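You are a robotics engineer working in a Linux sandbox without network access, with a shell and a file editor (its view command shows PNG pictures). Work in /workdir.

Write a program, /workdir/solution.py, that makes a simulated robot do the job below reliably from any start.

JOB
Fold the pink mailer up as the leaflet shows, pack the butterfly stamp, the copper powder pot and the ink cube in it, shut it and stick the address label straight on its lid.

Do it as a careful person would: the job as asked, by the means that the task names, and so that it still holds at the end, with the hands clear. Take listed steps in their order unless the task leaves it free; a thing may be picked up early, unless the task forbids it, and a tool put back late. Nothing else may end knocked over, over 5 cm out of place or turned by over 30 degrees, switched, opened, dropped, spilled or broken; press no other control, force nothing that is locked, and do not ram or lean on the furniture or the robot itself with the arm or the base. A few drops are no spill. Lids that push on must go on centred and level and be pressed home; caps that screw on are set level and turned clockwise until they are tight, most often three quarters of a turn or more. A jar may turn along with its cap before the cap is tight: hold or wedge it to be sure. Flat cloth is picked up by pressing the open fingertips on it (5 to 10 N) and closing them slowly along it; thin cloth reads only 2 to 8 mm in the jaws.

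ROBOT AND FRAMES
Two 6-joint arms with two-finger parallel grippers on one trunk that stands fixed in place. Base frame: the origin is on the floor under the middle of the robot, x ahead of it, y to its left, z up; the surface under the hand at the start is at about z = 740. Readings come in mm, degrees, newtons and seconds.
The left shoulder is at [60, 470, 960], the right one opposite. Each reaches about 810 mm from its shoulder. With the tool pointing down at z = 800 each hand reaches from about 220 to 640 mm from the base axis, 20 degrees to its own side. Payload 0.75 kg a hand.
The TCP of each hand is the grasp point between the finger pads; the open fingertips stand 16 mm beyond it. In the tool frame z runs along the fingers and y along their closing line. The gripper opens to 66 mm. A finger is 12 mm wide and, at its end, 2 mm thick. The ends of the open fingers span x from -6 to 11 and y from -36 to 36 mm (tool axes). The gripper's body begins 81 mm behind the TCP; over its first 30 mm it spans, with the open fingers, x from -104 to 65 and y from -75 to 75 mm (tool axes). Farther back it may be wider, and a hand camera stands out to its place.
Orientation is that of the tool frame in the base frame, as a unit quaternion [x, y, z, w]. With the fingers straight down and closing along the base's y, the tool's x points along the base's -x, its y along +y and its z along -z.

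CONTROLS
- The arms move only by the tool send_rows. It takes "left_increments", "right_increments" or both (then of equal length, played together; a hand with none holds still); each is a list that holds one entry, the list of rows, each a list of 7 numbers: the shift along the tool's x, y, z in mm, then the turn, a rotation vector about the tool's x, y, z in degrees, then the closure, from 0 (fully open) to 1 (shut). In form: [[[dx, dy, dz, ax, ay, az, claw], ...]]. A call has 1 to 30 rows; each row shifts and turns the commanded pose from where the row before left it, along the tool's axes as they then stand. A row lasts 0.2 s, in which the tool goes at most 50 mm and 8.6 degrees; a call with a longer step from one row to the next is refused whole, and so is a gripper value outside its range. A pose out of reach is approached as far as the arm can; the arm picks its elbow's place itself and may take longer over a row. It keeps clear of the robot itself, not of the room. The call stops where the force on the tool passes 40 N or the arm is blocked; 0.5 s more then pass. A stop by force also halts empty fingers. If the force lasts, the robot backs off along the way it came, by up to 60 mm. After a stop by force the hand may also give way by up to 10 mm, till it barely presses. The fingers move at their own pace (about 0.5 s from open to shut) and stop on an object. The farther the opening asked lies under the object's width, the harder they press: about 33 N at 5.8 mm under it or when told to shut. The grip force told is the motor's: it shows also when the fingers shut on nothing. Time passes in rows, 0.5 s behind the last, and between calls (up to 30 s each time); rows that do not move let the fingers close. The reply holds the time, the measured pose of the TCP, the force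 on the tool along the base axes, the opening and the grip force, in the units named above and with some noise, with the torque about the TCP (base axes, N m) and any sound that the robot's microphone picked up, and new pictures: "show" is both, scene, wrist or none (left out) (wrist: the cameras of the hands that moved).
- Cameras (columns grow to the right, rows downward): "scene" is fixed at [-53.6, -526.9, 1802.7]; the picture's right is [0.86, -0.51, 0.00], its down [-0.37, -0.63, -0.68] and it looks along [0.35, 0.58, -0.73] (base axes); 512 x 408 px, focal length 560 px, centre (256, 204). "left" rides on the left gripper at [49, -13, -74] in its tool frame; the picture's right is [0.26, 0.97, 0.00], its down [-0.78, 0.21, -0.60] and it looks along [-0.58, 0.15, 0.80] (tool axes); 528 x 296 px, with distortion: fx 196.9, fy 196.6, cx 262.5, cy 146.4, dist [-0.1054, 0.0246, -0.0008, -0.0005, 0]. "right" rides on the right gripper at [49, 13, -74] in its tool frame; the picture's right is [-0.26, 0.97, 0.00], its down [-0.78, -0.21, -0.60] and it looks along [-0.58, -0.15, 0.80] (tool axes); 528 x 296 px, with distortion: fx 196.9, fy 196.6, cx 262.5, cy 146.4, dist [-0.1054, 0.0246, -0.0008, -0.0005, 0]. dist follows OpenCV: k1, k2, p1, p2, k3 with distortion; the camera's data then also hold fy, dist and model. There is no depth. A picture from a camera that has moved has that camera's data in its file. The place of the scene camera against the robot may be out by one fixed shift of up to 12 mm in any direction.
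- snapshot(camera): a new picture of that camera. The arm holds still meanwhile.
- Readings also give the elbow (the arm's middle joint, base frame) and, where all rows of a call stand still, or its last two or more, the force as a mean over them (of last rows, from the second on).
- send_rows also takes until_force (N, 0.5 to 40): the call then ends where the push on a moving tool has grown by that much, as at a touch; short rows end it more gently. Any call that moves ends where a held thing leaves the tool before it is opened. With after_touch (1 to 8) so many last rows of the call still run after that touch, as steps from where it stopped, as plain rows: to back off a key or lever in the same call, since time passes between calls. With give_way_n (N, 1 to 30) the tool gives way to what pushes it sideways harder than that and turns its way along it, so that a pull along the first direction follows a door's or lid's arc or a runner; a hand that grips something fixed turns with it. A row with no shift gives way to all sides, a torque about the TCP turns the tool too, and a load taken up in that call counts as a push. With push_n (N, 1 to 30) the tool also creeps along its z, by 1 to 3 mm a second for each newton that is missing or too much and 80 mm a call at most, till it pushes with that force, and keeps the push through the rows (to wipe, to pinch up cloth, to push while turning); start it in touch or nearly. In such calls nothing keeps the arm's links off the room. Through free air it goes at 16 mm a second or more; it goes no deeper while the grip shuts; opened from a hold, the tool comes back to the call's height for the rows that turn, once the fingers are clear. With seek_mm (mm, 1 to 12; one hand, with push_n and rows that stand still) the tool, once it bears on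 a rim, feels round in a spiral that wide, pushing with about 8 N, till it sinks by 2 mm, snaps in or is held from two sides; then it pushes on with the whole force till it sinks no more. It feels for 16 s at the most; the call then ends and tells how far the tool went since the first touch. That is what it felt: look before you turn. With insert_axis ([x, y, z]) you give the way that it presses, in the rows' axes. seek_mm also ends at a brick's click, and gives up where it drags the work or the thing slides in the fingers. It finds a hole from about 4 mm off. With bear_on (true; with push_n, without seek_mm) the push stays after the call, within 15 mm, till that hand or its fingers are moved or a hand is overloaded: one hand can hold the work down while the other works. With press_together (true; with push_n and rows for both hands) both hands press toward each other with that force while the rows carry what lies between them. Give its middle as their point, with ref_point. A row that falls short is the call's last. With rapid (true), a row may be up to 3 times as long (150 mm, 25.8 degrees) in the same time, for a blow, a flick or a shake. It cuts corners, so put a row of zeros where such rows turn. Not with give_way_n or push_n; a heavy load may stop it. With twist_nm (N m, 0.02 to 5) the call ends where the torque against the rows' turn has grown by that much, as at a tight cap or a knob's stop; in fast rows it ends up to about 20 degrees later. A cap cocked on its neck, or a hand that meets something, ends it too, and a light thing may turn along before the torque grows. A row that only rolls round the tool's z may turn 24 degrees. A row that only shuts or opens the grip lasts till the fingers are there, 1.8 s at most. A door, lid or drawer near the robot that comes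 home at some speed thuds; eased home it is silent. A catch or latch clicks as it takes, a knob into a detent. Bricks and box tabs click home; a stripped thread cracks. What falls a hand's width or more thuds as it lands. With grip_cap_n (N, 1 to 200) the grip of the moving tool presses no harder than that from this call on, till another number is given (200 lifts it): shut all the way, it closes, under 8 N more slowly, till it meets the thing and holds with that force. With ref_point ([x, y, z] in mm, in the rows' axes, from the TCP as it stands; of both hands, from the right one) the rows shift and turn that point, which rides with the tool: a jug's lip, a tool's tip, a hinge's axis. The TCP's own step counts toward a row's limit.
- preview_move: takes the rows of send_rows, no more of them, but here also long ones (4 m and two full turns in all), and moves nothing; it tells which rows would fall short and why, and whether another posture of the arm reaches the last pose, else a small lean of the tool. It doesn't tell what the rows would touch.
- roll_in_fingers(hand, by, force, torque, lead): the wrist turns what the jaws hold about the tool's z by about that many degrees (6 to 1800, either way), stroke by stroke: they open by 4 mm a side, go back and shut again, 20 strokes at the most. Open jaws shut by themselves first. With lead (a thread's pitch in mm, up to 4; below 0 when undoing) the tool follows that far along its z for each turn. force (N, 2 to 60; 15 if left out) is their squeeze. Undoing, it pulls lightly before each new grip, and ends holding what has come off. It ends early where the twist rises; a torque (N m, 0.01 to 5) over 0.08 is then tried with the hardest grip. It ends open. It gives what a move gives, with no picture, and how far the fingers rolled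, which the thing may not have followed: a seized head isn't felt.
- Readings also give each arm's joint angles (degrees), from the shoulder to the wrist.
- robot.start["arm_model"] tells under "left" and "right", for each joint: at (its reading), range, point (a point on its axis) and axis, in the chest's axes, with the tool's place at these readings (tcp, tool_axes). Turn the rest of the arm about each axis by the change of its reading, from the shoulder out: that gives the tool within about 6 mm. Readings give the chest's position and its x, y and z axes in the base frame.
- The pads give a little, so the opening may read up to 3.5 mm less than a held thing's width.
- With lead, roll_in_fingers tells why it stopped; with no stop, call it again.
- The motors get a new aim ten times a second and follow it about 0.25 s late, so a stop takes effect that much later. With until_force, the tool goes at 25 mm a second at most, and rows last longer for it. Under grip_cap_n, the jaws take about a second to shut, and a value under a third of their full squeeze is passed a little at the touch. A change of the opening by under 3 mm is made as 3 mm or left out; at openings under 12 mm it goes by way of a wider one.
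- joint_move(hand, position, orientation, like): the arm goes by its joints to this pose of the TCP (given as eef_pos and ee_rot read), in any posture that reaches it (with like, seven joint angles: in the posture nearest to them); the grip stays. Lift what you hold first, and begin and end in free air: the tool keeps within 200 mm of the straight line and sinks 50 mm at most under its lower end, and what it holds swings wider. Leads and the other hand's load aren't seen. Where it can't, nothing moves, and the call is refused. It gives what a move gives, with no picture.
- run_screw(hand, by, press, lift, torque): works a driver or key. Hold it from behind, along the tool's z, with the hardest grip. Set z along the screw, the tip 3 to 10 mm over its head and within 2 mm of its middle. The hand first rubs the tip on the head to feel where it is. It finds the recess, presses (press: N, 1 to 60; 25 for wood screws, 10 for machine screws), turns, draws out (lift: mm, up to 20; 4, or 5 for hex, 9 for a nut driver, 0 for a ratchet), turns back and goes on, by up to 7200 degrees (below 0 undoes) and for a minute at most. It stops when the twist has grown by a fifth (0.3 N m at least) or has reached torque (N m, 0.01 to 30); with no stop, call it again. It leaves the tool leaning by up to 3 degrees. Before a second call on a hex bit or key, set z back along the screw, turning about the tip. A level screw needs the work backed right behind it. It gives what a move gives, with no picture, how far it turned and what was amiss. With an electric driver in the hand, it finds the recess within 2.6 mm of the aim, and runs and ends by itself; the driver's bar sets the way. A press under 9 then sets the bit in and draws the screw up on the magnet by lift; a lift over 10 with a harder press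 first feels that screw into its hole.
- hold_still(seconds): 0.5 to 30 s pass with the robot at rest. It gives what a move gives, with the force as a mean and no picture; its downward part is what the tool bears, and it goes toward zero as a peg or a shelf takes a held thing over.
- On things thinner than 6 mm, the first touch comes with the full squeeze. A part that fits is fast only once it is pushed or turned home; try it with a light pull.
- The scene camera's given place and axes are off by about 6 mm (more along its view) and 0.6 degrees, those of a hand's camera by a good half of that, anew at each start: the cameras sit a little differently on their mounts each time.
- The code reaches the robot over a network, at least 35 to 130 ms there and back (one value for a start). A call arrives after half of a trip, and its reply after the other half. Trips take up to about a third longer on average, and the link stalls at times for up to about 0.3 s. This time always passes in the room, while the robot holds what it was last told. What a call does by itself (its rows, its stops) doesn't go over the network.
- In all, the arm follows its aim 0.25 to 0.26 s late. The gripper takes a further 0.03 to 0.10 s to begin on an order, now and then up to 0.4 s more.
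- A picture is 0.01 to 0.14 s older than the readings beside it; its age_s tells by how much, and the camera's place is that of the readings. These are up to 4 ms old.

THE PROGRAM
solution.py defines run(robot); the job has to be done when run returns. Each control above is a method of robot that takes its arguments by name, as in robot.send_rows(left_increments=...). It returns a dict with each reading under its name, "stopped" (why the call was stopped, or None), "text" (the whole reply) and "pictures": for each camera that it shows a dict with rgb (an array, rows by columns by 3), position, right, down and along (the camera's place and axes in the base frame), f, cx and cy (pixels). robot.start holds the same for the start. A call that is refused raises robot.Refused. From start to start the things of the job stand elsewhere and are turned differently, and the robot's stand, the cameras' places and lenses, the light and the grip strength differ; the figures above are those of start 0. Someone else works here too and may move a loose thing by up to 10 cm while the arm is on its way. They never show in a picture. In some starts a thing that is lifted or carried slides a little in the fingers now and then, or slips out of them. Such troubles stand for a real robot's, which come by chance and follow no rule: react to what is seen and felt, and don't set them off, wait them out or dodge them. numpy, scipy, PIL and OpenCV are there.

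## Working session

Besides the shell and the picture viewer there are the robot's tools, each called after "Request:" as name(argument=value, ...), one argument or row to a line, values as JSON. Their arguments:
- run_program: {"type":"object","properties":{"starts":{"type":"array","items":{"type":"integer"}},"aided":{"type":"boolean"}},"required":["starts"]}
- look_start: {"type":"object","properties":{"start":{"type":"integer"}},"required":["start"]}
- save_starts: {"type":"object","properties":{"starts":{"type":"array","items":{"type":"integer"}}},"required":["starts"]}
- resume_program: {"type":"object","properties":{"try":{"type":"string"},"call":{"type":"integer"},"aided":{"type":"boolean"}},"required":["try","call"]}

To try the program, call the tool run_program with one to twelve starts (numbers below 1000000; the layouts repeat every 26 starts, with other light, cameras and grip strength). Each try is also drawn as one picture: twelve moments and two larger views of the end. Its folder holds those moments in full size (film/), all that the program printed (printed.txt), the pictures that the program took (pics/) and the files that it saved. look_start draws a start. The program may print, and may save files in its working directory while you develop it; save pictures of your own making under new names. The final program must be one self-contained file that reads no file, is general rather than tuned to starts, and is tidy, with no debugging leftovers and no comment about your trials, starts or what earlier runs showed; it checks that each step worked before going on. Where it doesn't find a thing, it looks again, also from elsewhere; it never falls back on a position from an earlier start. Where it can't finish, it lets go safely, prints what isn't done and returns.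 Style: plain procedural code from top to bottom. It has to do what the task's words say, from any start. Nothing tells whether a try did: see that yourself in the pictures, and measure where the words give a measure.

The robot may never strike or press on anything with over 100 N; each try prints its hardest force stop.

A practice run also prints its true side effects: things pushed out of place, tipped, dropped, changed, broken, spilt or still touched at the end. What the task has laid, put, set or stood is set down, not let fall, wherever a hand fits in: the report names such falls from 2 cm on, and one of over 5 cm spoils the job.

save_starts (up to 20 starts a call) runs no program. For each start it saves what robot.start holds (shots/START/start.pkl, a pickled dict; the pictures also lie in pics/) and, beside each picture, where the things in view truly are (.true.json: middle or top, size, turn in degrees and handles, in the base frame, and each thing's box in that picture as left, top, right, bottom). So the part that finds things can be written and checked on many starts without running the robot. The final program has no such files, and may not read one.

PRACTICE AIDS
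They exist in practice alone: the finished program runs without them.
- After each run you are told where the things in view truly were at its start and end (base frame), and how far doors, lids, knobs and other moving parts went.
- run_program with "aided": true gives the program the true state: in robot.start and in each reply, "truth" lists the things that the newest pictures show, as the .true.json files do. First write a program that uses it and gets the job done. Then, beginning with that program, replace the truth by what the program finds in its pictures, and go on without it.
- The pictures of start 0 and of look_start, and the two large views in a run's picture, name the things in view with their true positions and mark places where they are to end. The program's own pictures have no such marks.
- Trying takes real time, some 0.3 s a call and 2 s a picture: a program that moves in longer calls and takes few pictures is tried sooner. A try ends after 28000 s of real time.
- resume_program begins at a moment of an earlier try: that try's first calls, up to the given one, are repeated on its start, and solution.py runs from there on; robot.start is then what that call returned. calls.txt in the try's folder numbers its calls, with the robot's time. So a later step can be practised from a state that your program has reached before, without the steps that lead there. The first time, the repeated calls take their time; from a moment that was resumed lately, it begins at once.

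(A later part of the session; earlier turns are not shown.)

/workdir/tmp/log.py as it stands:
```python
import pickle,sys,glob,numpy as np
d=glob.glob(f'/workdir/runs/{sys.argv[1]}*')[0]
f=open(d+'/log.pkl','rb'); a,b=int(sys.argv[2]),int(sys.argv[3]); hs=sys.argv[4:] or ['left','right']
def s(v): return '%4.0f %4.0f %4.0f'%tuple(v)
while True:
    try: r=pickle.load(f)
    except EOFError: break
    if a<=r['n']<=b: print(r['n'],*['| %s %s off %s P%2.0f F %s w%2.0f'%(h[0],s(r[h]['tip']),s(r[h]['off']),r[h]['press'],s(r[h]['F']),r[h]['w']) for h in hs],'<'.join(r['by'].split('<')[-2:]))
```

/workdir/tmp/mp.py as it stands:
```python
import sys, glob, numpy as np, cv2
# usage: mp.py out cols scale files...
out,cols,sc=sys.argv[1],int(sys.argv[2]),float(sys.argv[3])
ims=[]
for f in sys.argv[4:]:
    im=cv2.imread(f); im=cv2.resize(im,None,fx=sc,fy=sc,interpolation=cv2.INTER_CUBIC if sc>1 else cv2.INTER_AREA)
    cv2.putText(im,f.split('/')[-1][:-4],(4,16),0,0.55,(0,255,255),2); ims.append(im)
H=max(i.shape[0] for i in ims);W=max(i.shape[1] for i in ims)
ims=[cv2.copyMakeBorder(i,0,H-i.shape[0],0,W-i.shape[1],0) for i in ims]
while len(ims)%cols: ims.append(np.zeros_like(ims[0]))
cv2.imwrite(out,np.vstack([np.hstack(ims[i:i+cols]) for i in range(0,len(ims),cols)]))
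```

Request:
run_program(
  starts=[16,7,0,14,5,13],
  aided=true,
)

```text
start 16: the program ran to its end; ended at 762 s after 431 calls; force stops 2, the hardest at 40 N; side effects: kit box right back ear is still touched; picture: runs/063_start16/film.png
truly, at the start (base frame, mm): pink mailer middle [285.0, -89.0, 741.0], turned -92.0 degrees; butterfly stamp middle [455.0, 141.0, 752.0], turned -155.0 degrees; pink mailer inside top [289.0, -89.0, 743.0], turned -92.0 degrees; copper powder pot middle [325.0, 283.0, 758.0], turned 96.0 degrees; ink cube middle [526.0, 238.0, 750.0], turned 178.0 degrees; address label middle [413.0, -360.0, 815.0], turned -123.0 degrees; pink mailer back wall middle [363.0, -92.0, 741.0], turned to -0.0 degrees (shut 90.0, open 0.0); pink mailer right back ear middle [359.0, -199.0, 741.0], turned to 0.0 degrees (shut 90.0, open 0.0); pink mailer right outer wall middle [282.0, -204.0, 741.0], turned to -0.0 degrees (shut 90.0, open 0.0); pink mailer lid middle [440.0, -94.0, 741.0], turned to -0.0 degrees (shut 90.0, open 0.0); pink mailer right wall top middle [281.0, -234.0, 741.0], turned to -0.0 degrees (shut 90.0, open 0.0); pink mailer right lid wing middle [437.0, -190.0, 741.0], turned to 0.0 degrees (shut 90.0, open 0.0); pink mailer front wall middle [208.0, -87.0, 741.0], turned to 0.0 degrees (shut 90.0, open 0.0); pink mailer left inner wall middle [291.0, 84.0, 741.0], turned to 0.0 degrees (shut 90.0, open 0.0); pink mailer left back ear middle [365.0, 16.0, 741.0], turned to 0.0 degrees (shut 90.0, open 0.0); pink mailer right front ear middle [205.0, -194.0, 741.0], turned to -0.0 degrees (shut 90.0, open 0.0)
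truly, at the end (base frame, mm): pink mailer middle [362.0, -68.0, 741.0], turned -107.0 degrees; butterfly stamp middle [572.0, 142.0, 752.0], turned -120.0 degrees; pink mailer inside top [366.0, -69.0, 743.0], turned -107.0 degrees; copper powder pot middle [325.0, 283.0, 758.0], turned 96.0 degrees; ink cube middle [526.0, 238.0, 750.0], turned 178.0 degrees; address label middle [413.0, -360.0, 815.0], turned -123.0 degrees; pink mailer right back ear middle [364.0, -158.0, 766.0], turned to 87.3 degrees (shut 90.0, open 0.0); pink mailer right outer wall middle [328.0, -178.0, 742.0], turned to 0.5 degrees (shut 90.0, open 0.0); pink mailer right front ear middle [308.0, -141.0, 767.0], turned to 86.8 degrees (shut 90.0, open 0.0); pink mailer right wall top middle [319.0, -206.0, 742.0], turned to -0.0 degrees (shut 90.0, open 0.0); pink mailer right lid wing middle [380.0, -174.0, 845.0], turned to 0.0 degrees (shut 90.0, open 0.0); pink mailer back wall middle [411.0, -83.0, 768.0], turned to 91.8 degrees (shut 90.0, open 0.0); pink mailer right inner wall middle [311.0, -234.0, 742.0], turned to -0.0 degrees (shut 90.0, open 0.0); pink mailer front wall middle [312.0, -52.0, 768.0], turned to 88.2 degrees (shut 90.0, open 0.0); pink mailer lid middle [408.0, -82.0, 844.0], turned to -0.2 degrees (shut 90.0, open 0.0); pink mailer left back ear middle [414.0, 4.0, 766.0], turned to 91.1 degrees (shut 90.0, open 0.0)
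truly, parts that move: pink mailer back wall turns from 90 (shut) to 0 (open) degrees: -0 at the start, -0 to 91.8 on the way, 91.8 at the end; pink mailer right back ear turns from 90 (shut) to 0 (open) degrees: 0 at the start, 0 to 172 on the way, 87.3 at the end; pink mailer right outer wall turns from 90 (shut) to 0 (open) degrees: -0 at the start, -0 to 5.4 on the way, 0.5 at the end; pink mailer lid turns from 90 (shut) to 0 (open) degrees: -0 at the start, -0.6 to 1.7 on the way, -0.2 at the end; pink mailer right wall top turns from 90 (shut) to 0 (open) degrees: -0 at the start, -0 to -0 on the way, -0 at the end; pink mailer right lid wing turns from 90 (shut) to 0 (open) degrees: 0 at the start, 0 to 0.1 on the way, 0 at the end; pink mailer front wall turns from 90 (shut) to 0 (open) degrees: 0 at the start, 0 to 160.6 on the way, 88.2 at the end; pink mailer left inner wall turns from 90 (shut) to 0 (open) degrees: 0 at the start, -0.1 to 36.7 on the way, 14.6 at the end
left [-1.9 -0.4  0.2  5.   1.7 -0.8] [-2.1 -2.9  2.9] [-0.1 -0.3  0. ]
right [-0.  -0.8  0.5  1.2  0.1  1.9] [ 0.7  2.2 -0.4] [-0.8 -0.1  0. ]
calibrated on 12 of 12 chi 0.5
Trouble while trying to roll the left side over: stopped in row 15 (left hand): the force on the tool passed its limit at 40 N (the readings are from after the stop); the commanded pose is now the measured one
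Trouble while trying to roll the left side over: stopped in row 7 (left hand): the force on the tool passed its limit at 40 N (the readings are from after the stop); the commanded pose is now the measured one
FAILED step 12 could not roll the left side over at call 431: [ 359.  -71. -107.] F=88 B=92 Lfe=86 Lbe=91 Lout=90 Ltop=90 Lin=90 Rfe=87 Rbe=87

start 7: the program ran to its end; ended at 983 s after 533 calls; force stops 5, the hardest at 40 N; side effects: kit box left side is still touched; kit box left inner is still touched; picture: runs/063_start7/film.png
truly, at the start (base frame, mm): pink mailer middle [360.0, 17.0, 741.0], turned 120.0 degrees; butterfly stamp middle [434.0, 386.0, 752.0], turned -65.0 degrees; pink mailer inside top [356.0, 15.0, 743.0], turned 120.0 degrees; copper powder pot middle [304.0, 289.0, 758.0], turned 84.0 degrees; ink cube middle [406.0, 283.0, 750.0], turned 16.0 degrees; address label middle [497.0, -285.0, 815.0], turned -89.0 degrees; pink mailer back wall middle [292.0, -22.0, 741.0], turned to -0.0 degrees (shut 90.0, open 0.0); pink mailer lid middle [225.0, -60.0, 741.0], turned to -0.0 degrees (shut 90.0, open 0.0); pink mailer right back ear middle [240.0, 72.0, 741.0], turned to 0.0 degrees (shut 90.0, open 0.0); pink mailer left back ear middle [346.0, -115.0, 741.0], turned to 0.0 degrees (shut 90.0, open 0.0); pink mailer left lid wing middle [272.0, -144.0, 741.0], turned to 0.0 degrees (shut 90.0, open 0.0); pink mailer right outer wall middle [303.0, 117.0, 741.0], turned to -0.0 degrees (shut 90.0, open 0.0); pink mailer left outer wall middle [416.0, -83.0, 741.0], turned to -0.0 degrees (shut 90.0, open 0.0); pink mailer tuck flap middle [162.0, -96.0, 741.0], turned to -0.0 degrees (shut 90.0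, open 0.0); pink mailer front wall middle [427.0, 55.0, 741.0], turned to 0.0 degrees (shut 90.0, open 0.0); pink mailer right wall top middle [288.0, 143.0, 741.0], turned to 0.0 degrees (shut 90.0, open 0.0)
truly, at the end (base frame, mm): pink mailer middle [359.0, -12.0, 741.0], turned -89.0 degrees; butterfly stamp middle [434.0, 386.0, 752.0], turned -65.0 degrees; pink mailer inside top [363.0, -12.0, 743.0], turned -89.0 degrees; copper powder pot middle [304.0, 289.0, 758.0], turned 84.0 degrees; ink cube middle [406.0, 283.0, 750.0], turned 16.0 degrees; address label middle [497.0, -285.0, 815.0], turned -89.0 degrees; pink mailer left front ear middle [328.0, 72.0, 767.0], turned to 89.8 degrees (shut 90.0, open 0.0); pink mailer left wall top middle [358.0, 72.0, 795.0], turned to 83.5 degrees (shut 90.0, open 0.0); pink mailer left inner wall middle [358.0, 70.0, 769.0], turned to 97.0 degrees (shut 90.0, open 0.0); pink mailer left outer wall middle [358.0, 76.0, 768.0], turned to 90.4 degrees (shut 90.0, open 0.0); pink mailer front wall middle [307.0, -13.0, 768.0], turned to 88.7 degrees (shut 90.0, open 0.0); pink mailer left lid wing middle [413.0, 85.0, 845.0], turned to 0.1 degrees (shut 90.0, open 0.0); pink mailer back wall middle [412.0, -11.0, 768.0], turned to 87.8 degrees (shut 90.0, open 0.0); pink mailer lid middle [415.0, -11.0, 844.0], turned to -0.1 degrees (shut 90.0, open 0.0); pink mailer right front ear middle [331.0, -98.0, 767.0], turned to 87.9 degrees (shut 90.0, open 0.0); pink mailer right inner wall middle [361.0, -116.0, 811.0], turned to 16.1 degrees (shut 90.0, open 0.0)
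truly, parts that move: pink mailer back wall turns from 90 (shut) to 0 (open) degrees: -0 at the start, -0 to 87.8 on the way, 87.8 at the end; pink mailer lid turns from 90 (shut) to 0 (open) degrees: -0 at the start, -0.2 to 6.2 on the way, -0.1 at the end; pink mailer right back ear turns from 90 (shut) to 0 (open) degrees: 0 at the start, 0 to 172 on the way, 87.1 at the end; pink mailer left back ear turns from 90 (shut) to 0 (open) degrees: 0 at the start, 0 to 172 on the way, 89.4 at the end; pink mailer left lid wing turns from 90 (shut) to 0 (open) degrees: 0 at the start, 0 to 0.1 on the way, 0.1 at the end; pink mailer right outer wall turns from 90 (shut) to 0 (open) degrees: -0 at the start, -0 to 90.6 on the way, 52 at the end; pink mailer left outer wall turns from 90 (shut) to 0 (open) degrees: -0 at the start, -0.1 to 91.2 on the way, 90.4 at the end; pink mailer tuck flap turns from 90 (shut) to 0 (open) degrees: -0 at the start, -0 to 1.3 on the way, 1.2 at the end
left [ 0.1  0.4 -0.2 -1.   0.7 -1.9] [-1.2 -0.  -1.9] [-0.2  0.   0. ]
right [ 0.1  0.5 -0.5 -0.9  1.8  2.4] [-3.7 -3.5  0.3] [ 0.4 -0.1  0. ]
calibrated on 12 of 12 chi 0.49
step 2 (turn the blank) took 6 tries
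Trouble while trying to roll the left side over: stopped in row 8 (left hand): the force on the tool passed its limit at 40 N (the readings are from after the stop); the commanded pose is now the measured one
step 12 (roll the left side over) took 2 tries
Trouble while trying to roll the right side over: stopped in row 10 (right hand): the force on the tool passed its limit at 40 N (the readings are from after the stop); the commanded pose is now the measured one
Trouble while trying to roll the right side over: stopped in row 10 (right hand): the force on the tool passed its limit at 40 N (the readings are from after the stop); the commanded pose is now the measured one
Trouble while trying to roll the right side over: stopped in row 10 (right hand): the force on the tool passed its limit at 40 N (the readings are from after the stop); the commanded pose is now the measured one
Trouble while trying to roll the right side over: stopped in row 10 (right hand): the force on the tool passed its limit at 40 N (the readings are from after the stop); the commanded pose is now the measured one
FAILED step 14 could not roll the right side over at call 533: [356. -13. -89.] F=89 B=88 Lfe=90 Lbe=89 Lout=90 Ltop=84 Lin=97 Rfe=88 Rbe=92 Rout=40 Rtop=48 Rin=16

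start 0: the program ran to its end; ended at 592 s after 327 calls; force stops 0; side effects: none; picture: runs/063_start0/film.png
truly, at the start (base frame, mm): pink mailer middle [328.0, 163.0, 741.0], turned -86.0 degrees; butterfly stamp middle [546.0, 392.0, 752.0], turned 32.0 degrees; pink mailer inside top [332.0, 163.0, 743.0], turned -86.0 degrees; copper powder pot middle [277.0, 418.0, 758.0], turned -10.0 degrees; ink cube middle [353.0, 412.0, 750.0], turned 131.0 degrees; address label middle [466.0, -140.0, 815.0], turned -53.0 degrees; pink mailer left inner wall middle [316.0, 336.0, 741.0], turned to -0.0 degrees (shut 90.0, open 0.0); pink mailer left wall top middle [318.0, 307.0, 741.0], turned to -0.0 degrees (shut 90.0, open 0.0); pink mailer left back ear middle [397.0, 275.0, 741.0], turned to 0.0 degrees (shut 90.0, open 0.0); pink mailer left outer wall middle [320.0, 278.0, 741.0], turned to -0.0 degrees (shut 90.0, open 0.0); pink mailer right inner wall middle [340.0, -11.0, 741.0], turned to -0.0 degrees (shut 90.0, open 0.0); pink mailer right wall top middle [338.0, 18.0, 741.0], turned to -0.0 degrees (shut 90.0, open 0.0); pink mailer right front ear middle [259.0, 51.0, 741.0], turned to -0.0 degrees (shut 90.0, open 0.0); pink mailer right outer wall middle [336.0, 48.0, 741.0], turned to -0.0 degrees (shut 90.0, open 0.0); pink mailer left lid wing middle [476.0, 270.0, 741.0], turned to 0.0 degrees (shut 90.0, open 0.0); pink mailer left front ear middle [244.0, 265.0, 741.0], turned to -0.0 degrees (shut 90.0, open 0.0)
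truly, at the end (base frame, mm): pink mailer middle [327.0, 86.0, 741.0], turned -70.0 degrees; butterfly stamp middle [546.0, 392.0, 752.0], turned 32.0 degrees; pink mailer inside top [331.0, 88.0, 743.0], turned -70.0 degrees; copper powder pot middle [277.0, 418.0, 758.0], turned -10.0 degrees; ink cube middle [353.0, 412.0, 750.0], turned 131.0 degrees; address label middle [466.0, -140.0, 815.0], turned -53.0 degrees; pink mailer left front ear middle [260.0, 154.0, 773.0], turned to 85.6 degrees (shut 90.0, open 0.0); pink mailer right front ear middle [319.0, -21.0, 771.0], turned to 54.2 degrees (shut 90.0, open 0.0); pink mailer left inner wall middle [268.0, 250.0, 742.0], turned to -0.0 degrees (shut 90.0, open 0.0); pink mailer left back ear middle [354.0, 186.0, 774.0], turned to 90.0 degrees (shut 90.0, open 0.0); pink mailer left wall top middle [278.0, 222.0, 742.0], turned to 0.1 degrees (shut 90.0, open 0.0); pink mailer left outer wall middle [288.0, 194.0, 742.0], turned to 0.0 degrees (shut 90.0, open 0.0); pink mailer front wall middle [270.0, 66.0, 766.0], turned to 69.0 degrees (shut 90.0, open 0.0); pink mailer left lid wing middle [424.0, 223.0, 799.0], turned to 0.0 degrees (shut 90.0, open 0.0); pink mailer right outer wall middle [366.0, -22.0, 742.0], turned to 0.0 degrees (shut 90.0, open 0.0); pink mailer right wall top middle [376.0, -50.0, 742.0], turned to -0.1 degrees (shut 90.0, open 0.0)
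truly, parts that move: pink mailer left inner wall turns from 90 (shut) to 0 (open) degrees: -0 at the start, -0 to -0 on the way, -0 at the end; pink mailer left wall top turns from 90 (shut) to 0 (open) degrees: -0 at the start, -0 to 0.2 on the way, 0.1 at the end; pink mailer left back ear turns from 90 (shut) to 0 (open) degrees: 0 at the start, 0 to 172 on the way, 90 at the end; pink mailer left outer wall turns from 90 (shut) to 0 (open) degrees: -0 at the start, -0 to 3.4 on the way, 0 at the end; pink mailer right inner wall turns from 90 (shut) to 0 (open) degrees: -0 at the start, -0 to -0 on the way, 0 at the end; pink mailer right wall top turns from 90 (shut) to 0 (open) degrees: -0 at the start, -0.1 to 0.1 on the way, -0.1 at the end; pink mailer right front ear turns from 90 (shut) to 0 (open) degrees: -0 at the start, -69.7 to 171.6 on the way, 54.2 at the end; pink mailer right outer wall turns from 90 (shut) to 0 (open) degrees: -0 at the start, -0 to 0.6 on the way, 0 at the end
left [-0.5 -0.2  0.2  0.5  0.1 -7.1] [-2.2  1.9  4.4] [ 0.1 -0.2  0.1]
right [-1.3 -0.4 -0.1  4.3  0.4 -1.1] [-1.3 -1.1 -3.8] [ 0.  -0.2 -0. ]
calibrated on 12 of 12 chi 0.45
Trouble while trying to crease the left side: the right hand cannot reach [423.  35. 850.]
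Trouble while trying to crease the left side: the right hand cannot reach [418.  33. 850.]
Trouble while trying to crease the left side: the right hand cannot reach [415.  30. 850.]
FAILED step 11 could not crease the left side at call 327: [328.  89. -70.] F=69 B=34 Lfe=86 Lbe=90 Rfe=54 Rbe=91

start 14: the program ran to its end; ended at 1273 s after 712 calls; force stops 5, the hardest at 55 N; side effects: none; picture: runs/063_start14/film.png
truly, at the start (base frame, mm): pink mailer middle [333.0, -14.0, 741.0], turned -76.0 degrees; butterfly stamp middle [352.0, 253.0, 752.0], turned 50.0 degrees; pink mailer inside top [337.0, -13.0, 743.0], turned -76.0 degrees; copper powder pot middle [432.0, 247.0, 758.0], turned -67.0 degrees; ink cube middle [522.0, 238.0, 750.0], turned -45.0 degrees; address label middle [514.0, -321.0, 815.0], turned -128.0 degrees; pink mailer right outer wall middle [360.0, -126.0, 741.0], turned to -0.0 degrees (shut 90.0, open 0.0); pink mailer right wall top middle [367.0, -155.0, 741.0], turned to -0.0 degrees (shut 90.0, open 0.0); pink mailer right front ear middle [284.0, -136.0, 741.0], turned to -0.0 degrees (shut 90.0, open 0.0); pink mailer right back ear middle [433.0, -100.0, 741.0], turned to 0.0 degrees (shut 90.0, open 0.0); pink mailer right inner wall middle [374.0, -183.0, 741.0], turned to -0.0 degrees (shut 90.0, open 0.0); pink mailer front wall middle [258.0, -32.0, 741.0], turned to 0.0 degrees (shut 90.0, open 0.0); pink mailer back wall middle [409.0, 4.0, 741.0], turned to -0.0 degrees (shut 90.0, open 0.0); pink mailer right lid wing middle [507.0, -71.0, 741.0], turned to 0.0 degrees (shut 90.0, open 0.0); pink mailer lid middle [483.0, 22.0, 741.0], turned to -0.0 degrees (shut 90.0, open 0.0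); pink mailer left outer wall middle [306.0, 98.0, 741.0], turned to -0.0 degrees (shut 90.0, open 0.0)
truly, at the end (base frame, mm): pink mailer middle [353.0, -83.0, 741.0], turned -134.0 degrees; butterfly stamp middle [328.0, -86.0, 755.0], turned 40.0 degrees; pink mailer inside top [356.0, -86.0, 743.0], turned -134.0 degrees; copper powder pot middle [410.0, -62.0, 761.0], turned -92.0 degrees; ink cube middle [373.0, -20.0, 753.0], turned -38.0 degrees; address label middle [514.0, -321.0, 815.0], turned -128.0 degrees; pink mailer right lid wing middle [324.0, -188.0, 845.0], turned to 1.4 degrees (shut 90.0, open 0.0); pink mailer tuck flap middle [375.0, -104.0, 889.0], turned to 104.2 degrees (shut 90.0, open 0.0); pink mailer right wall top middle [295.0, -145.0, 794.0], turned to 93.9 degrees (shut 90.0, open 0.0); pink mailer lid middle [391.0, -119.0, 844.0], turned to -0.6 degrees (shut 90.0, open 0.0); pink mailer front wall middle [316.0, -48.0, 768.0], turned to 89.9 degrees (shut 90.0, open 0.0); pink mailer left lid wing middle [435.0, -47.0, 845.0], turned to 72.3 degrees (shut 90.0, open 0.0); pink mailer right outer wall middle [292.0, -147.0, 768.0], turned to 89.5 degrees (shut 90.0, open 0.0); pink mailer right inner wall middle [297.0, -142.0, 768.0], turned to 85.3 degrees (shut 90.0, open 0.0); pink mailer left wall top middle [412.0, -22.0, 795.0], turned to 89.6 degrees (shut 90.0, open 0.0); pink mailer left inner wall middle [410.0, -24.0, 769.0], turned to 89.6 degrees (shut 90.0, open 0.0)
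truly, parts that move: pink mailer right outer wall turns from 90 (shut) to 0 (open) degrees: -0 at the start, -0 to 90.9 on the way, 89.5 at the end; pink mailer right wall top turns from 90 (shut) to 0 (open) degrees: -0 at the start, -0 to 98.6 on the way, 93.9 at the end; pink mailer right front ear turns from 90 (shut) to 0 (open) degrees: -0 at the start, -77 to 171.6 on the way, 89.4 at the end; pink mailer right back ear turns from 90 (shut) to 0 (open) degrees: 0 at the start, 0 to 172 on the way, 89.4 at the end; pink mailer right inner wall turns from 90 (shut) to 0 (open) degrees: -0 at the start, -0 to 105.8 on the way, 85.3 at the end; pink mailer front wall turns from 90 (shut) to 0 (open) degrees: 0 at the start, 0 to 160.8 on the way, 89.9 at the end; pink mailer back wall turns from 90 (shut) to 0 (open) degrees: -0 at the start, -0 to 91.8 on the way, 90.1 at the end; pink mailer right lid wing turns from 90 (shut) to 0 (open) degrees: 0 at the start, 0 to 3.7 on the way, 1.4 at the end
left [-0.2  0.1 -0.1 -1.   0.9 -2.8] [ 2.6 -0.1  1.7] [-0.1 -0.2  0. ]
right [-1.6 -0.2 -0.1  4.9  0.4  5.5] [-0.2  2.3 -1.2] [-0.2  0.1  0. ]
calibrated on 11 of 12 chi 0.47
Trouble while trying to roll the left side over: stopped in row 8 (left hand): the force on the tool passed its limit at 40 N (the readings are from after the stop); the commanded pose is now the measured one
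Trouble while trying to roll the left side over: stopped in row 12 (left hand): the force on the tool passed its limit at 40 N (the readings are from after the stop); the commanded pose is now the measured one
step 12 (roll the left side over) took 3 tries
Trouble while trying to roll the right side over: stopped in row 13 (right hand): the force on the tool passed its limit at 40 N (the readings are from after the stop); the commanded pose is now the measured one
step 14 (roll the right side over) took 2 tries
Trouble while trying to pack the copper powder pot: the copper powder pot is not in the fingers
Trouble while trying to pack the copper powder pot: stopped in row 3 (left hand): the force on the tool passed its limit at 55 N (the readings are from after the stop); the commanded pose is now the measured one
step 17 (pack the copper powder pot) took 3 tries
Trouble while trying to fold the flaps of the lid: the right hand cannot reach [ 386. -124.  965.]
FAILED step 19 could not fold the flaps of the lid at call 712: [ 354.  -79. -134.] F=90 B=90 tuck=104 Lfe=90 Lbe=89 Lout=90 Ltop=90 Lin=90 Lwing=72 Rfe=89 Rbe=91 Rout=90 Rtop=94 Rin=85

start 5: the program ran to its end; ended at 500 s after 278 calls; force stops 1, the hardest at 40 N; side effects: kit box is still touched; picture: runs/063_start5/film.png
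truly, at the start (base frame, mm): pink mailer middle [389.0, 17.0, 741.0], turned -90.0 degrees; butterfly stamp middle [602.0, 315.0, 752.0], turned -46.0 degrees; pink mailer inside top [393.0, 17.0, 743.0], turned -90.0 degrees; copper powder pot middle [434.0, 269.0, 758.0], turned 44.0 degrees; ink cube middle [339.0, 267.0, 750.0], turned 86.0 degrees; address label middle [443.0, -284.0, 815.0], turned -119.0 degrees; pink mailer left inner wall middle [388.0, 190.0, 741.0], turned to 0.0 degrees (shut 90.0, open 0.0); pink mailer left wall top middle [388.0, 161.0, 741.0], turned to -0.0 degrees (shut 90.0, open 0.0); pink mailer left outer wall middle [388.0, 132.0, 741.0], turned to -0.0 degrees (shut 90.0, open 0.0); pink mailer left back ear middle [465.0, 124.0, 741.0], turned to 0.0 degrees (shut 90.0, open 0.0); pink mailer left front ear middle [312.0, 123.0, 741.0], turned to -0.0 degrees (shut 90.0, open 0.0); pink mailer front wall middle [311.0, 16.0, 741.0], turned to 0.0 degrees (shut 90.0, open 0.0); pink mailer right front ear middle [313.0, -91.0, 741.0], turned to -0.0 degrees (shut 90.0, open 0.0); pink mailer left lid wing middle [543.0, 114.0, 741.0], turned to 0.0 degrees (shut 90.0, open 0.0); pink mailer right outer wall middle [390.0, -98.0, 741.0], turned to -0.0 degrees (shut 90.0, open 0.0); pink mailer right wall top middle [390.0, -128.0, 741.0], turned to -0.0 degrees (shut 90.0, open 0.0)
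truly, at the end (base frame, mm): pink mailer middle [396.0, 51.0, 741.0], turned -86.0 degrees; butterfly stamp middle [602.0, 315.0, 752.0], turned -46.0 degrees; pink mailer inside top [400.0, 52.0, 743.0], turned -86.0 degrees; copper powder pot middle [470.0, 282.0, 758.0], turned 73.0 degrees; address label middle [443.0, -284.0, 815.0], turned -119.0 degrees; pink mailer back wall middle [469.0, 56.0, 757.0], turned to 35.7 degrees (shut 90.0, open 0.0); pink mailer left back ear middle [449.0, 140.0, 774.0], turned to 89.5 degrees (shut 90.0, open 0.0); pink mailer left outer wall middle [388.0, 166.0, 742.0], turned to 0.6 degrees (shut 90.0, open 0.0); pink mailer front wall middle [326.0, 47.0, 760.0], turned to 46.5 degrees (shut 90.0, open 0.0); pink mailer right back ear middle [460.0, -29.0, 774.0], turned to 91.1 degrees (shut 90.0, open 0.0); pink mailer lid middle [531.0, 61.0, 802.0], turned to -0.0 degrees (shut 90.0, open 0.0); pink mailer left wall top middle [386.0, 196.0, 742.0], turned to -0.1 degrees (shut 90.0, open 0.0); pink mailer left lid wing middle [525.0, 156.0, 802.0], turned to 0.0 degrees (shut 90.0, open 0.0); pink mailer left front ear middle [320.0, 154.0, 760.0], turned to 0.2 degrees (shut 90.0, open 0.0); pink mailer right outer wall middle [404.0, -63.0, 742.0], turned to 0.4 degrees (shut 90.0, open 0.0); pink mailer right lid wing middle [538.0, -35.0, 802.0], turned to 0.0 degrees (shut 90.0, open 0.0)
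truly, parts that move: pink mailer left inner wall turns from 90 (shut) to 0 (open) degrees: 0 at the start, 0 to 0 on the way, -0 at the end; pink mailer left wall top turns from 90 (shut) to 0 (open) degrees: -0 at the start, -0.1 to -0 on the way, -0.1 at the end; pink mailer left outer wall turns from 90 (shut) to 0 (open) degrees: -0 at the start, -0 to 3.7 on the way, 0.6 at the end; pink mailer left back ear turns from 90 (shut) to 0 (open) degrees: 0 at the start, 0 to 172 on the way, 89.5 at the end; pink mailer left front ear turns from 90 (shut) to 0 (open) degrees: -0 at the start, -0 to 0.2 on the way, 0.2 at the end; pink mailer front wall turns from 90 (shut) to 0 (open) degrees: 0 at the start, 0 to 90.1 on the way, 46.5 at the end; pink mailer right front ear turns from 90 (shut) to 0 (open) degrees: -0 at the start, -0 to 0.4 on the way, 0.4 at the end; pink mailer left lid wing turns from 90 (shut) to 0 (open) degrees: 0 at the start, 0 to 0 on the way, 0 at the end
left [-0.8 -0.6  0.3  2.7 -0.1 -1.6] [ 7.  -3.  -3.3] [-0.1  0.   0. ]
right [-0.1 -0.3  0.2  0.  -0.1  0.9] [1.2 1.2 2.1] [-0.2 -0.2  0. ]
calibrated on 12 of 12 chi 0.4
FAILED step 7 could not fold the front wall at call 278: [396.  49. -86.] F=46 B=36 Lbe=90 Rfe=-30 Rbe=91

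start 13: the program ran to its end; ended at 533 s after 277 calls; force stops 1, the hardest at 40 N; side effects: kit box is still touched; picture: runs/063_start13/film.png
truly, at the start (base frame, mm): pink mailer middle [365.0, 93.0, 741.0], turned -110.0 degrees; butterfly stamp middle [443.0, 388.0, 752.0], turned -125.0 degrees; pink mailer inside top [368.0, 92.0, 743.0], turned -110.0 degrees; copper powder pot middle [535.0, 223.0, 758.0], turned 39.0 degrees; ink cube middle [344.0, 403.0, 750.0], turned -111.0 degrees; address label middle [472.0, -217.0, 815.0], turned -102.0 degrees; pink mailer right wall top middle [316.0, -43.0, 741.0], turned to -0.0 degrees (shut 90.0, open 0.0); pink mailer right outer wall middle [326.0, -15.0, 741.0], turned to -0.0 degrees (shut 90.0, open 0.0); pink mailer right inner wall middle [306.0, -71.0, 741.0], turned to -0.0 degrees (shut 90.0, open 0.0); pink mailer right front ear middle [256.0, 18.0, 741.0], turned to -0.0 degrees (shut 90.0, open 0.0); pink mailer right back ear middle [401.0, -34.0, 741.0], turned to 0.0 degrees (shut 90.0, open 0.0); pink mailer left inner wall middle [423.0, 257.0, 741.0], turned to -0.0 degrees (shut 90.0, open 0.0); pink mailer left wall top middle [413.0, 229.0, 741.0], turned to -0.0 degrees (shut 90.0, open 0.0); pink mailer front wall middle [291.0, 119.0, 741.0], turned to 0.0 degrees (shut 90.0, open 0.0); pink mailer left outer wall middle [403.0, 201.0, 741.0], turned to -0.0 degrees (shut 90.0, open 0.0); pink mailer left front ear middle [329.0, 220.0, 741.0], turned to -0.0 degrees (shut 90.0, open 0.0)
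truly, at the end (base frame, mm): pink mailer middle [388.0, 77.0, 741.0], turned -84.0 degrees; pink mailer inside top [392.0, 77.0, 743.0], turned -84.0 degrees; ink cube middle [344.0, 403.0, 750.0], turned -111.0 degrees; address label middle [472.0, -217.0, 815.0], turned -102.0 degrees; pink mailer back wall middle [461.0, 85.0, 757.0], turned to 36.5 degrees (shut 90.0, open 0.0); pink mailer left back ear middle [437.0, 168.0, 774.0], turned to 90.0 degrees (shut 90.0, open 0.0); pink mailer right back ear middle [456.0, -1.0, 774.0], turned to 90.7 degrees (shut 90.0, open 0.0); pink mailer left outer wall middle [375.0, 191.0, 742.0], turned to 0.5 degrees (shut 90.0, open 0.0); pink mailer front wall middle [318.0, 69.0, 760.0], turned to 43.8 degrees (shut 90.0, open 0.0); pink mailer lid middle [522.0, 92.0, 803.0], turned to 0.0 degrees (shut 90.0, open 0.0); pink mailer left wall top middle [372.0, 221.0, 742.0], turned to 0.1 degrees (shut 90.0, open 0.0); pink mailer left lid wing middle [511.0, 187.0, 804.0], turned to 1.0 degrees (shut 90.0, open 0.0); pink mailer right outer wall middle [401.0, -37.0, 742.0], turned to 0.3 degrees (shut 90.0, open 0.0); pink mailer left front ear middle [307.0, 176.0, 759.0], turned to 0.1 degrees (shut 90.0, open 0.0); pink mailer right lid wing middle [533.0, -4.0, 803.0], turned to 0.0 degrees (shut 90.0, open 0.0); pink mailer right front ear middle [331.0, -37.0, 759.0], turned to 0.5 degrees (shut 90.0, open 0.0)
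truly, parts that move: pink mailer right wall top turns from 90 (shut) to 0 (open) degrees: -0 at the start, -0 to 0.2 on the way, 0.2 at the end; pink mailer right outer wall turns from 90 (shut) to 0 (open) degrees: -0 at the start, -0 to 0.5 on the way, 0.3 at the end; pink mailer right inner wall turns from 90 (shut) to 0 (open) degrees: -0 at the start, -0 to -0 on the way, 0 at the end; pink mailer right front ear turns from 90 (shut) to 0 (open) degrees: -0 at the start, -0 to 0.5 on the way, 0.5 at the end; pink mailer right back ear turns from 90 (shut) to 0 (open) degrees: 0 at the start, 0 to 172 on the way, 90.7 at the end; pink mailer left inner wall turns from 90 (shut) to 0 (open) degrees: -0 at the start, -0.1 to -0 on the way, -0.1 at the end; pink mailer left wall top turns from 90 (shut) to 0 (open) degrees: -0 at the start, -0 to 0.3 on the way, 0.1 at the end; pink mailer front wall turns from 90 (shut) to 0 (open) degrees: 0 at the start, 0 to 89.7 on the way, 43.8 at the end
left [-0.4 -0.5  0.2  1.1  0.3  1.4] [-0.5 -0.6  0.8] [ 0.2  0.4 -0. ]
right [-0.6 -0.1  0.4  1.1 -0.   2.1] [-0.1 -3.7 -2.5] [ 0.2 -0.2  0. ]
calibrated on 12 of 12 chi 0.37
step 2 (turn the blank) took 3 tries
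FAILED step 7 could not fold the front wall at call 277: [387.  77. -83.] F=44 B=36 Lbe=90 Rbe=91
```

```bash
cd /workdir && cat > tmp/n.sh <<'E'
#!/bin/bash
# n.sh run a b : notes between steps a and b
awk -v a=$2 -v b=$3 '/== /{k=$3} k>=a && k<=b' /workdir/runs/$1/notes.txt | sed -e 's/| unknown.*|/|/' -e 's/TEXT ..stopped in/STOP/' -e 's/: the force on the tool passed its limit at//' -e 's/(the readings.*//' -e 's/  */ /g' -e 's/\. / /g' -e 's/\.\]/]/g' | cut -c1-${4:-190}
E
chmod +x tmp/n.sh; tmp/n.sh 063_start5 5 7; echo; tmp/n.sh 063_start13 7 7; echo; tmp/n.sh 063_start0 7 11
```

```text
 126 == 5 fold the back wall
 137 [376 51 -91] Rbe=91 Lbe=92 | moved [ 6.5 -4 -1.1] | fold_back_wall:1085
 143 probe stroke [-3 1 2] Lbe=90 Rbe=91 B=64 | l off [-9 5 -1] w2.0 r off [2 3 2] w0.0 
 146 STOP row 1 (right hand) 40 N 
 151 [375 49 -90] Rbe=91 B=27 Lbe=90 | moved [-1 -2 0.7] | fold_back_wall:1092
 162 [391 51 -88] Rbe=91 B=25 Lbe=90 | moved [-3.5 1 1.6] | fold_back_wall:1085
 168 probe stroke [-2 1 1] Lbe=91 Rbe=91 B=86 | l off [-7 8 3] w2.0 r off [-1 -2 4] w0.0 
 176 [391 51 -88] Rbe=91 B=38 Lbe=90 | moved [0 0 0.2] | fold_back_wall:1092
 176 == 6 lift the front wall
 179 [391 51 -88] Rbe=91 B=38 Lbe=90 | moved [0 0 0] | start_front_wall:1100
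 190 [391 51 -89] Lbe=90 Lout=3 B=36 Rbe=91 T=15 | moved [-0.8 -0 -0.7] | start_front_wall:1106
 211 [395 51 -87] B=36 F=44 Lbe=90 Rbe=91 | moved [4.8 0 2.4] | start_front_wall:1116
 211 == 7 fold the front wall
 219 [395 50 -86] B=36 Lbe=90 Rbe=91 F=44 | moved [-0 -1 0.5] | fold_front_wall:1125
 232 [395 50 -86] B=36 Lbe=90 Rbe=91 F=44 | moved [0 0 0] | fold_front_wall:1132
 242 [395 49 -86] B=36 Lbe=90 Rbe=91 F=44 | moved [-0 -1 0] | fold_front_wall:1125
 255 [395 50 -86] B=36 Lbe=90 Rbe=91 F=45 | moved [0 1 0] | fold_front_wall:1132
 265 [396 49 -86] B=36 Lbe=90 F=45 Rbe=91 | moved [ 1 -1 0] | fold_front_wall:1125
 278 [396 49 -86] B=36 Lbe=90 F=46 Rbe=91 | moved [0 0 0] | fold_front_wall:1132

 209 == 7 fold the front wall
 218 [389 75 -83] B=37 Lbe=90 Rbe=91 F=44 | moved [-1 1 0] | fold_front_wall:1125
 231 [388 76 -83] B=37 Lbe=90 Rbe=91 F=44 | moved [-1 1 0] | fold_front_wall:1132
 241 [388 76 -83] B=37 Lbe=90 Rbe=91 F=44 | moved [0 0 0] | fold_front_wall:1125
 254 [388 76 -83] B=37 Lbe=90 Rbe=91 F=44 | moved [0 0 0] | fold_front_wall:1132
 264 [387 77 -83] B=36 Lbe=90 Rbe=91 F=44 | moved [-1 1 0] | fold_front_wall:1125
 277 [387 77 -83] B=36 Lbe=90 Rbe=91 F=44 | moved [0 0 0] | fold_front_wall:1132

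 187 == 7 fold the front wall
 197 [388 129 -86] B=36 Rbe=91 F=42 Lbe=90 | moved [0 0 0] | fold_front_wall:1125
 209 [388 129 -86] B=36 F=87 Rbe=91 Lfe=-35 | moved [0 0 0] | fold_front_wall:1132
 209 == 8 fold the right front ear
 220 [388 129 -86] F=82 B=36 Lfe=-35 Lbe=90 Rfe=-35 Rbe=91 | moved [0 0 0] | fold_front_ear:1141
 231 [388 129 -86] F=79 Rfe=88 B=36 Lfe=-34 Lbe=90 Rbe=91 | moved [0 0 0] | fold_front_ear:1148
 231 == 9 fold the left front ear
 242 [385 118 -85] F=79 Rfe=88 B=35 Rbe=91 Lfe=-34 Lbe=90 | moved [-0.2 8.1 0.5] | fold_front_ear:1141
 254 [384 117 -85] F=78 Rfe=88 Lfe=86 B=35 Rbe=91 Lbe=90 | moved [-1 -1 0] | fold_front_ear:1148
 254 == 10 set the front wall upright
 262 [384 117 -85] B=35 F=78 Rfe=88 Rbe=91 Lfe=86 Lbe=90 | moved [0 0 0] | right_front_wall:1157
 271 [384 117 -85] F=84 B=35 Rfe=88 Rbe=91 Lfe=86 Lbe=90 | moved [0 0 0] | right_front_wall:1162
 271 == 11 crease the left side
 286 [337 95 -71] Lfe=86 Lbe=90 F=71 Rfe=58 B=34 | moved [ 1.9 60 14.3] | crease_side:1205
 291 [337 95 -71] Lfe=86 Rfe=58 Lbe=90 F=71 | moved [0 0 0] | 
 304 [332 93 -71] Lfe=86 F=71 Lbe=90 Rfe=54 B=34 | moved [-3.1 83 0.5] | crease_side:1205
 309 [332 93 -71] Lfe=86 Rfe=54 Lbe=90 F=71 | moved [0 0 0] | 
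 322 [328 89 -70] Lfe=86 Lbe=90 F=69 Rfe=54 B=34 | moved [-7.1 79 0.7] | crease_side:1205
 327 [328 89 -70] Lfe=86 Rfe=54 Lbe=90 F=69 | moved [0 0 0] | 
```

```bash
cd /workdir && python3 tmp/log.py 063_start5 212 231 | cut -c1-170; echo; python3 tmp/log.py 063_start14 196 208 | cut -c1-170; echo; python3 tmp/log.py 063_start5 144 147| cut -c1-170; echo; python3 tmp/log.py 063_start0 272 283 right| cut -c1-170; python3 tmp/mp.py tmp/m.png 2 1.3 runs/063_start0/film/1[01]* runs/063_start5/film/1[01]*
```

```text
212 | l  -12   -6   11 off   -1   -2   -3 P 0 F    6    6   -7 w 0 | r  144 -102  203 off   -0   -2   11 P 0 F   -7    5   -0 w66 pin<fold_front_wall:1124
213 | l   -9   32   16 off    1   -1    2 P 0 F   -7   -6    4 w 0 | r  144 -102  203 off    0   -2   11 P 0 F   -7    5   -1 w66 pin<fold_front_wall:1124
214 | l  -10   33   12 off   -0    0   -0 P 0 F    1    2    4 w 0 | r  144 -102  203 off    0   -2   11 P 0 F   -6    4   -2 w66 pin<fold_front_wall:1124
215 | l   -9   34    6 off    1    1    3 P 8 F    5    6   13 w 0 | r  145 -102  204 off    1   -2   11 P 0 F   -6    4   -2 w66 pin<fold_front_wall:1124
216 | l   -9   35    6 off    1    2    3 P20 F    8    7   22 w 0 | r  145 -102  204 off    1   -2   11 P 0 F   -6    4   -1 w66 pin<fold_front_wall:1124
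220 | l  -10   35    6 off    1    1    3 P20 F    6    7   26 w 0 | r    8 -104  130 off   -6    4   20 P 0 F    9   -6    2 w 0 descend<fold_front_wall:1126
221 | l  -10   35    6 off    1    1    3 P20 F    6    6   25 w 0 | r    7 -105   36 off   -7    3   16 P 0 F    2   -1    3 w 0 descend<fold_front_wall:1126
222 | l  -10   34    6 off    1    1    3 P20 F    7    6   25 w 0 | r    8 -103   35 off   -6    5   15 P 0 F   -1   -0    4 w 0 descend<fold_front_wall:1126
223 | l  -10   34    6 off    1    1    3 P20 F    6    5   25 w 0 | r    9 -104   33 off   -5    4   13 P 0 F    2   -1    2 w 0 descend<fold_front_wall:1126
224 | l  -10   34    6 off    1    1    3 P20 F    5    5   26 w 0 | r    7  -12   27 off   -7   -1   25 P 0 F    9  -10    4 w 0 glide<fold_front_wall:1127
225 | l  -10   34    6 off    0    1    3 P20 F    4    5   25 w 0 | r    6   -7   27 off   -8    4   25 P 0 F   17  -14   12 w 0 glide<fold_front_wall:1127
226 | l  -10   34    6 off    0    1    3 P20 F    4    3   22 w 0 | r    6   -7   27 off   -8    5   25 P 8 F    1    1   20 w 0 glide<fold_front_wall:1129
227 | l  -10   34    6 off    0    1    3 P20 F    3    4   25 w 0 | r   12  -51   76 off   -2    0    9 P 0 F  -12   11   -4 w 0 glide<fold_front_wall:1130
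228 | l  -10   34    6 off    0    1    3 P20 F    4    3   25 w 0 | r   12  -52   99 off   -2   -1    9 P 0 F    1   -0   -6 w 0 look<fold_front_wall:1132
229 | l  -10   34    6 off    0    1    3 P20 F    4    4   25 w 0 | r  149  -92  208 off    5   -2    8 P 0 F   -7    6   -1 w66 look<fold_front_wall:1132

198 | l  -10   35    5 off    0    1    2 P20 F    0    0   26 w 0 | r   12 -107  115 off   -2    1    5 P 0 F    8   -6    2 w 0 descend<fold_front_wall:1126
199 | l  -10   35    5 off    0    1    2 P20 F   -0    1   26 w 0 | r   14 -109   20 off   -0   -1    0 P 0 F    2   -3    5 w 0 descend<fold_front_wall:1126
200 | l  -10   35    4 off    0    1    2 P20 F    3    2   25 w 0 | r   -1  -24   26 off  -15  -12   24 P 0 F    9  -17   19 w 0 glide<fold_front_wall:1127
201 | l  -10   35    5 off   -0    1    2 P20 F    1    3   25 w 0 | r   -1  -20   20 off  -15   -8   18 P 0 F   13  -21   23 w 0 glide<fold_front_wall:1127
202 | l  -10   35    5 off   -0    1    2 P20 F    2    4   26 w 0 | r   -1  -19   18 off  -15   -8   16 P 8 F   -4   -5   25 w 0 glide<fold_front_wall:1129
203 | l  -10   35    5 off   -0    1    2 P20 F    1    2   28 w 0 | r   14  -52   61 off   -0   -1   -5 P 0 F   -8    9   -4 w 0 glide<fold_front_wall:1130
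204 | l  -10   35    5 off   -0    1    2 P20 F   -0    1   27 w 0 | r   12  -54   85 off   -1   -2   -5 P 0 F   -0    0   -6 w 0 look<fold_front_wall:1132
205 | l  -10   35    5 off   -0    1    2 P20 F    2    2   28 w 0 | r  140  -96  201 off    0    0    1 P 0 F   -7    7   -2 w66 look<fold_front_wall:1132

144 | l  -87   62   26 off   -2   -2   -3 P 1 F   -7   -8   -2 w 2 | r   54  -24    4 off    2    4    2 P18 F   -1    3   24 w 0 turn_ear<fold_back_wall:1089
145 | l  -87   62   27 off   -2   -2   -2 P 0 F   -4   -6   -9 w 2 | r   53  -24    5 off    2    4    2 P18 F    0    1   28 w 0 aside<fold_back_wall:1090
146 | l  -86   62   28 off   -2   -2   -1 P 0 F   -5   -5    0 w26 | r   52  -24    8 off   -0    3    5 P18 F   -0    0    0 w 0 aside<fold_back_wall:1090
147 | l  -88   49   73 off   -3   -7  -16 P 0 F   -1   -0   -6 w26 | r   52  -24    7 off    0    3    4 P18 F   -2   -0    1 w 0 aside<fold_back_wall:1090

272 | r    5    4   21 off   -0   -1    7 P 0 F  -11    9   -6 w 0 hold_for<crease_side:1205
273 | r    3    4   21 off   -2   -1    7 P 0 F   17  -13    3 w 0 hold_for<crease_side:1205
274 | r    5    1   11 off   -0   -4   -1 P 0 F    4   -4    3 w 0 hold_for<crease_side:1205
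275 | r    4    2    9 off   -1   -3   -3 P 0 F    6   -3    4 w 0 hold_for<crease_side:1205
276 | r    6    4    8 off    0   -1   -4 P 0 F    2   -2   -4 w 0 hold_for<crease_side:1205
277 | r    5    6    6 off   -0    1    3 P 8 F   -8    6   14 w 0 hold_for<crease_side:1205
278 | r   74  -50    6 off   -9    0    3 P 8 F  -13    9    4 w 0 hold_for<crease_side:1205
279 | r   77  -52    6 off   -6   -2    3 P 8 F    1   -3    2 w 0 hold_for<crease_side:1205
280 | r    0    3    6 off   -5   -2    3 P18 F    3   -3   25 w 0 hold_for<crease_side:1205
281 | r    3    7   92 off   -2    2    2 P 0 F   -5    4   -6 w 0 hold_for<crease_side:1205
282 | r  143  -93  204 off   -0   -1    4 P 0 F   -8    7   -1 w66 hold_for<crease_side:1205
283 | r  143  -93  203 off    0   -1    1 P 0 F   -7    4   -1 w66 hold_for<crease_side:1205
```

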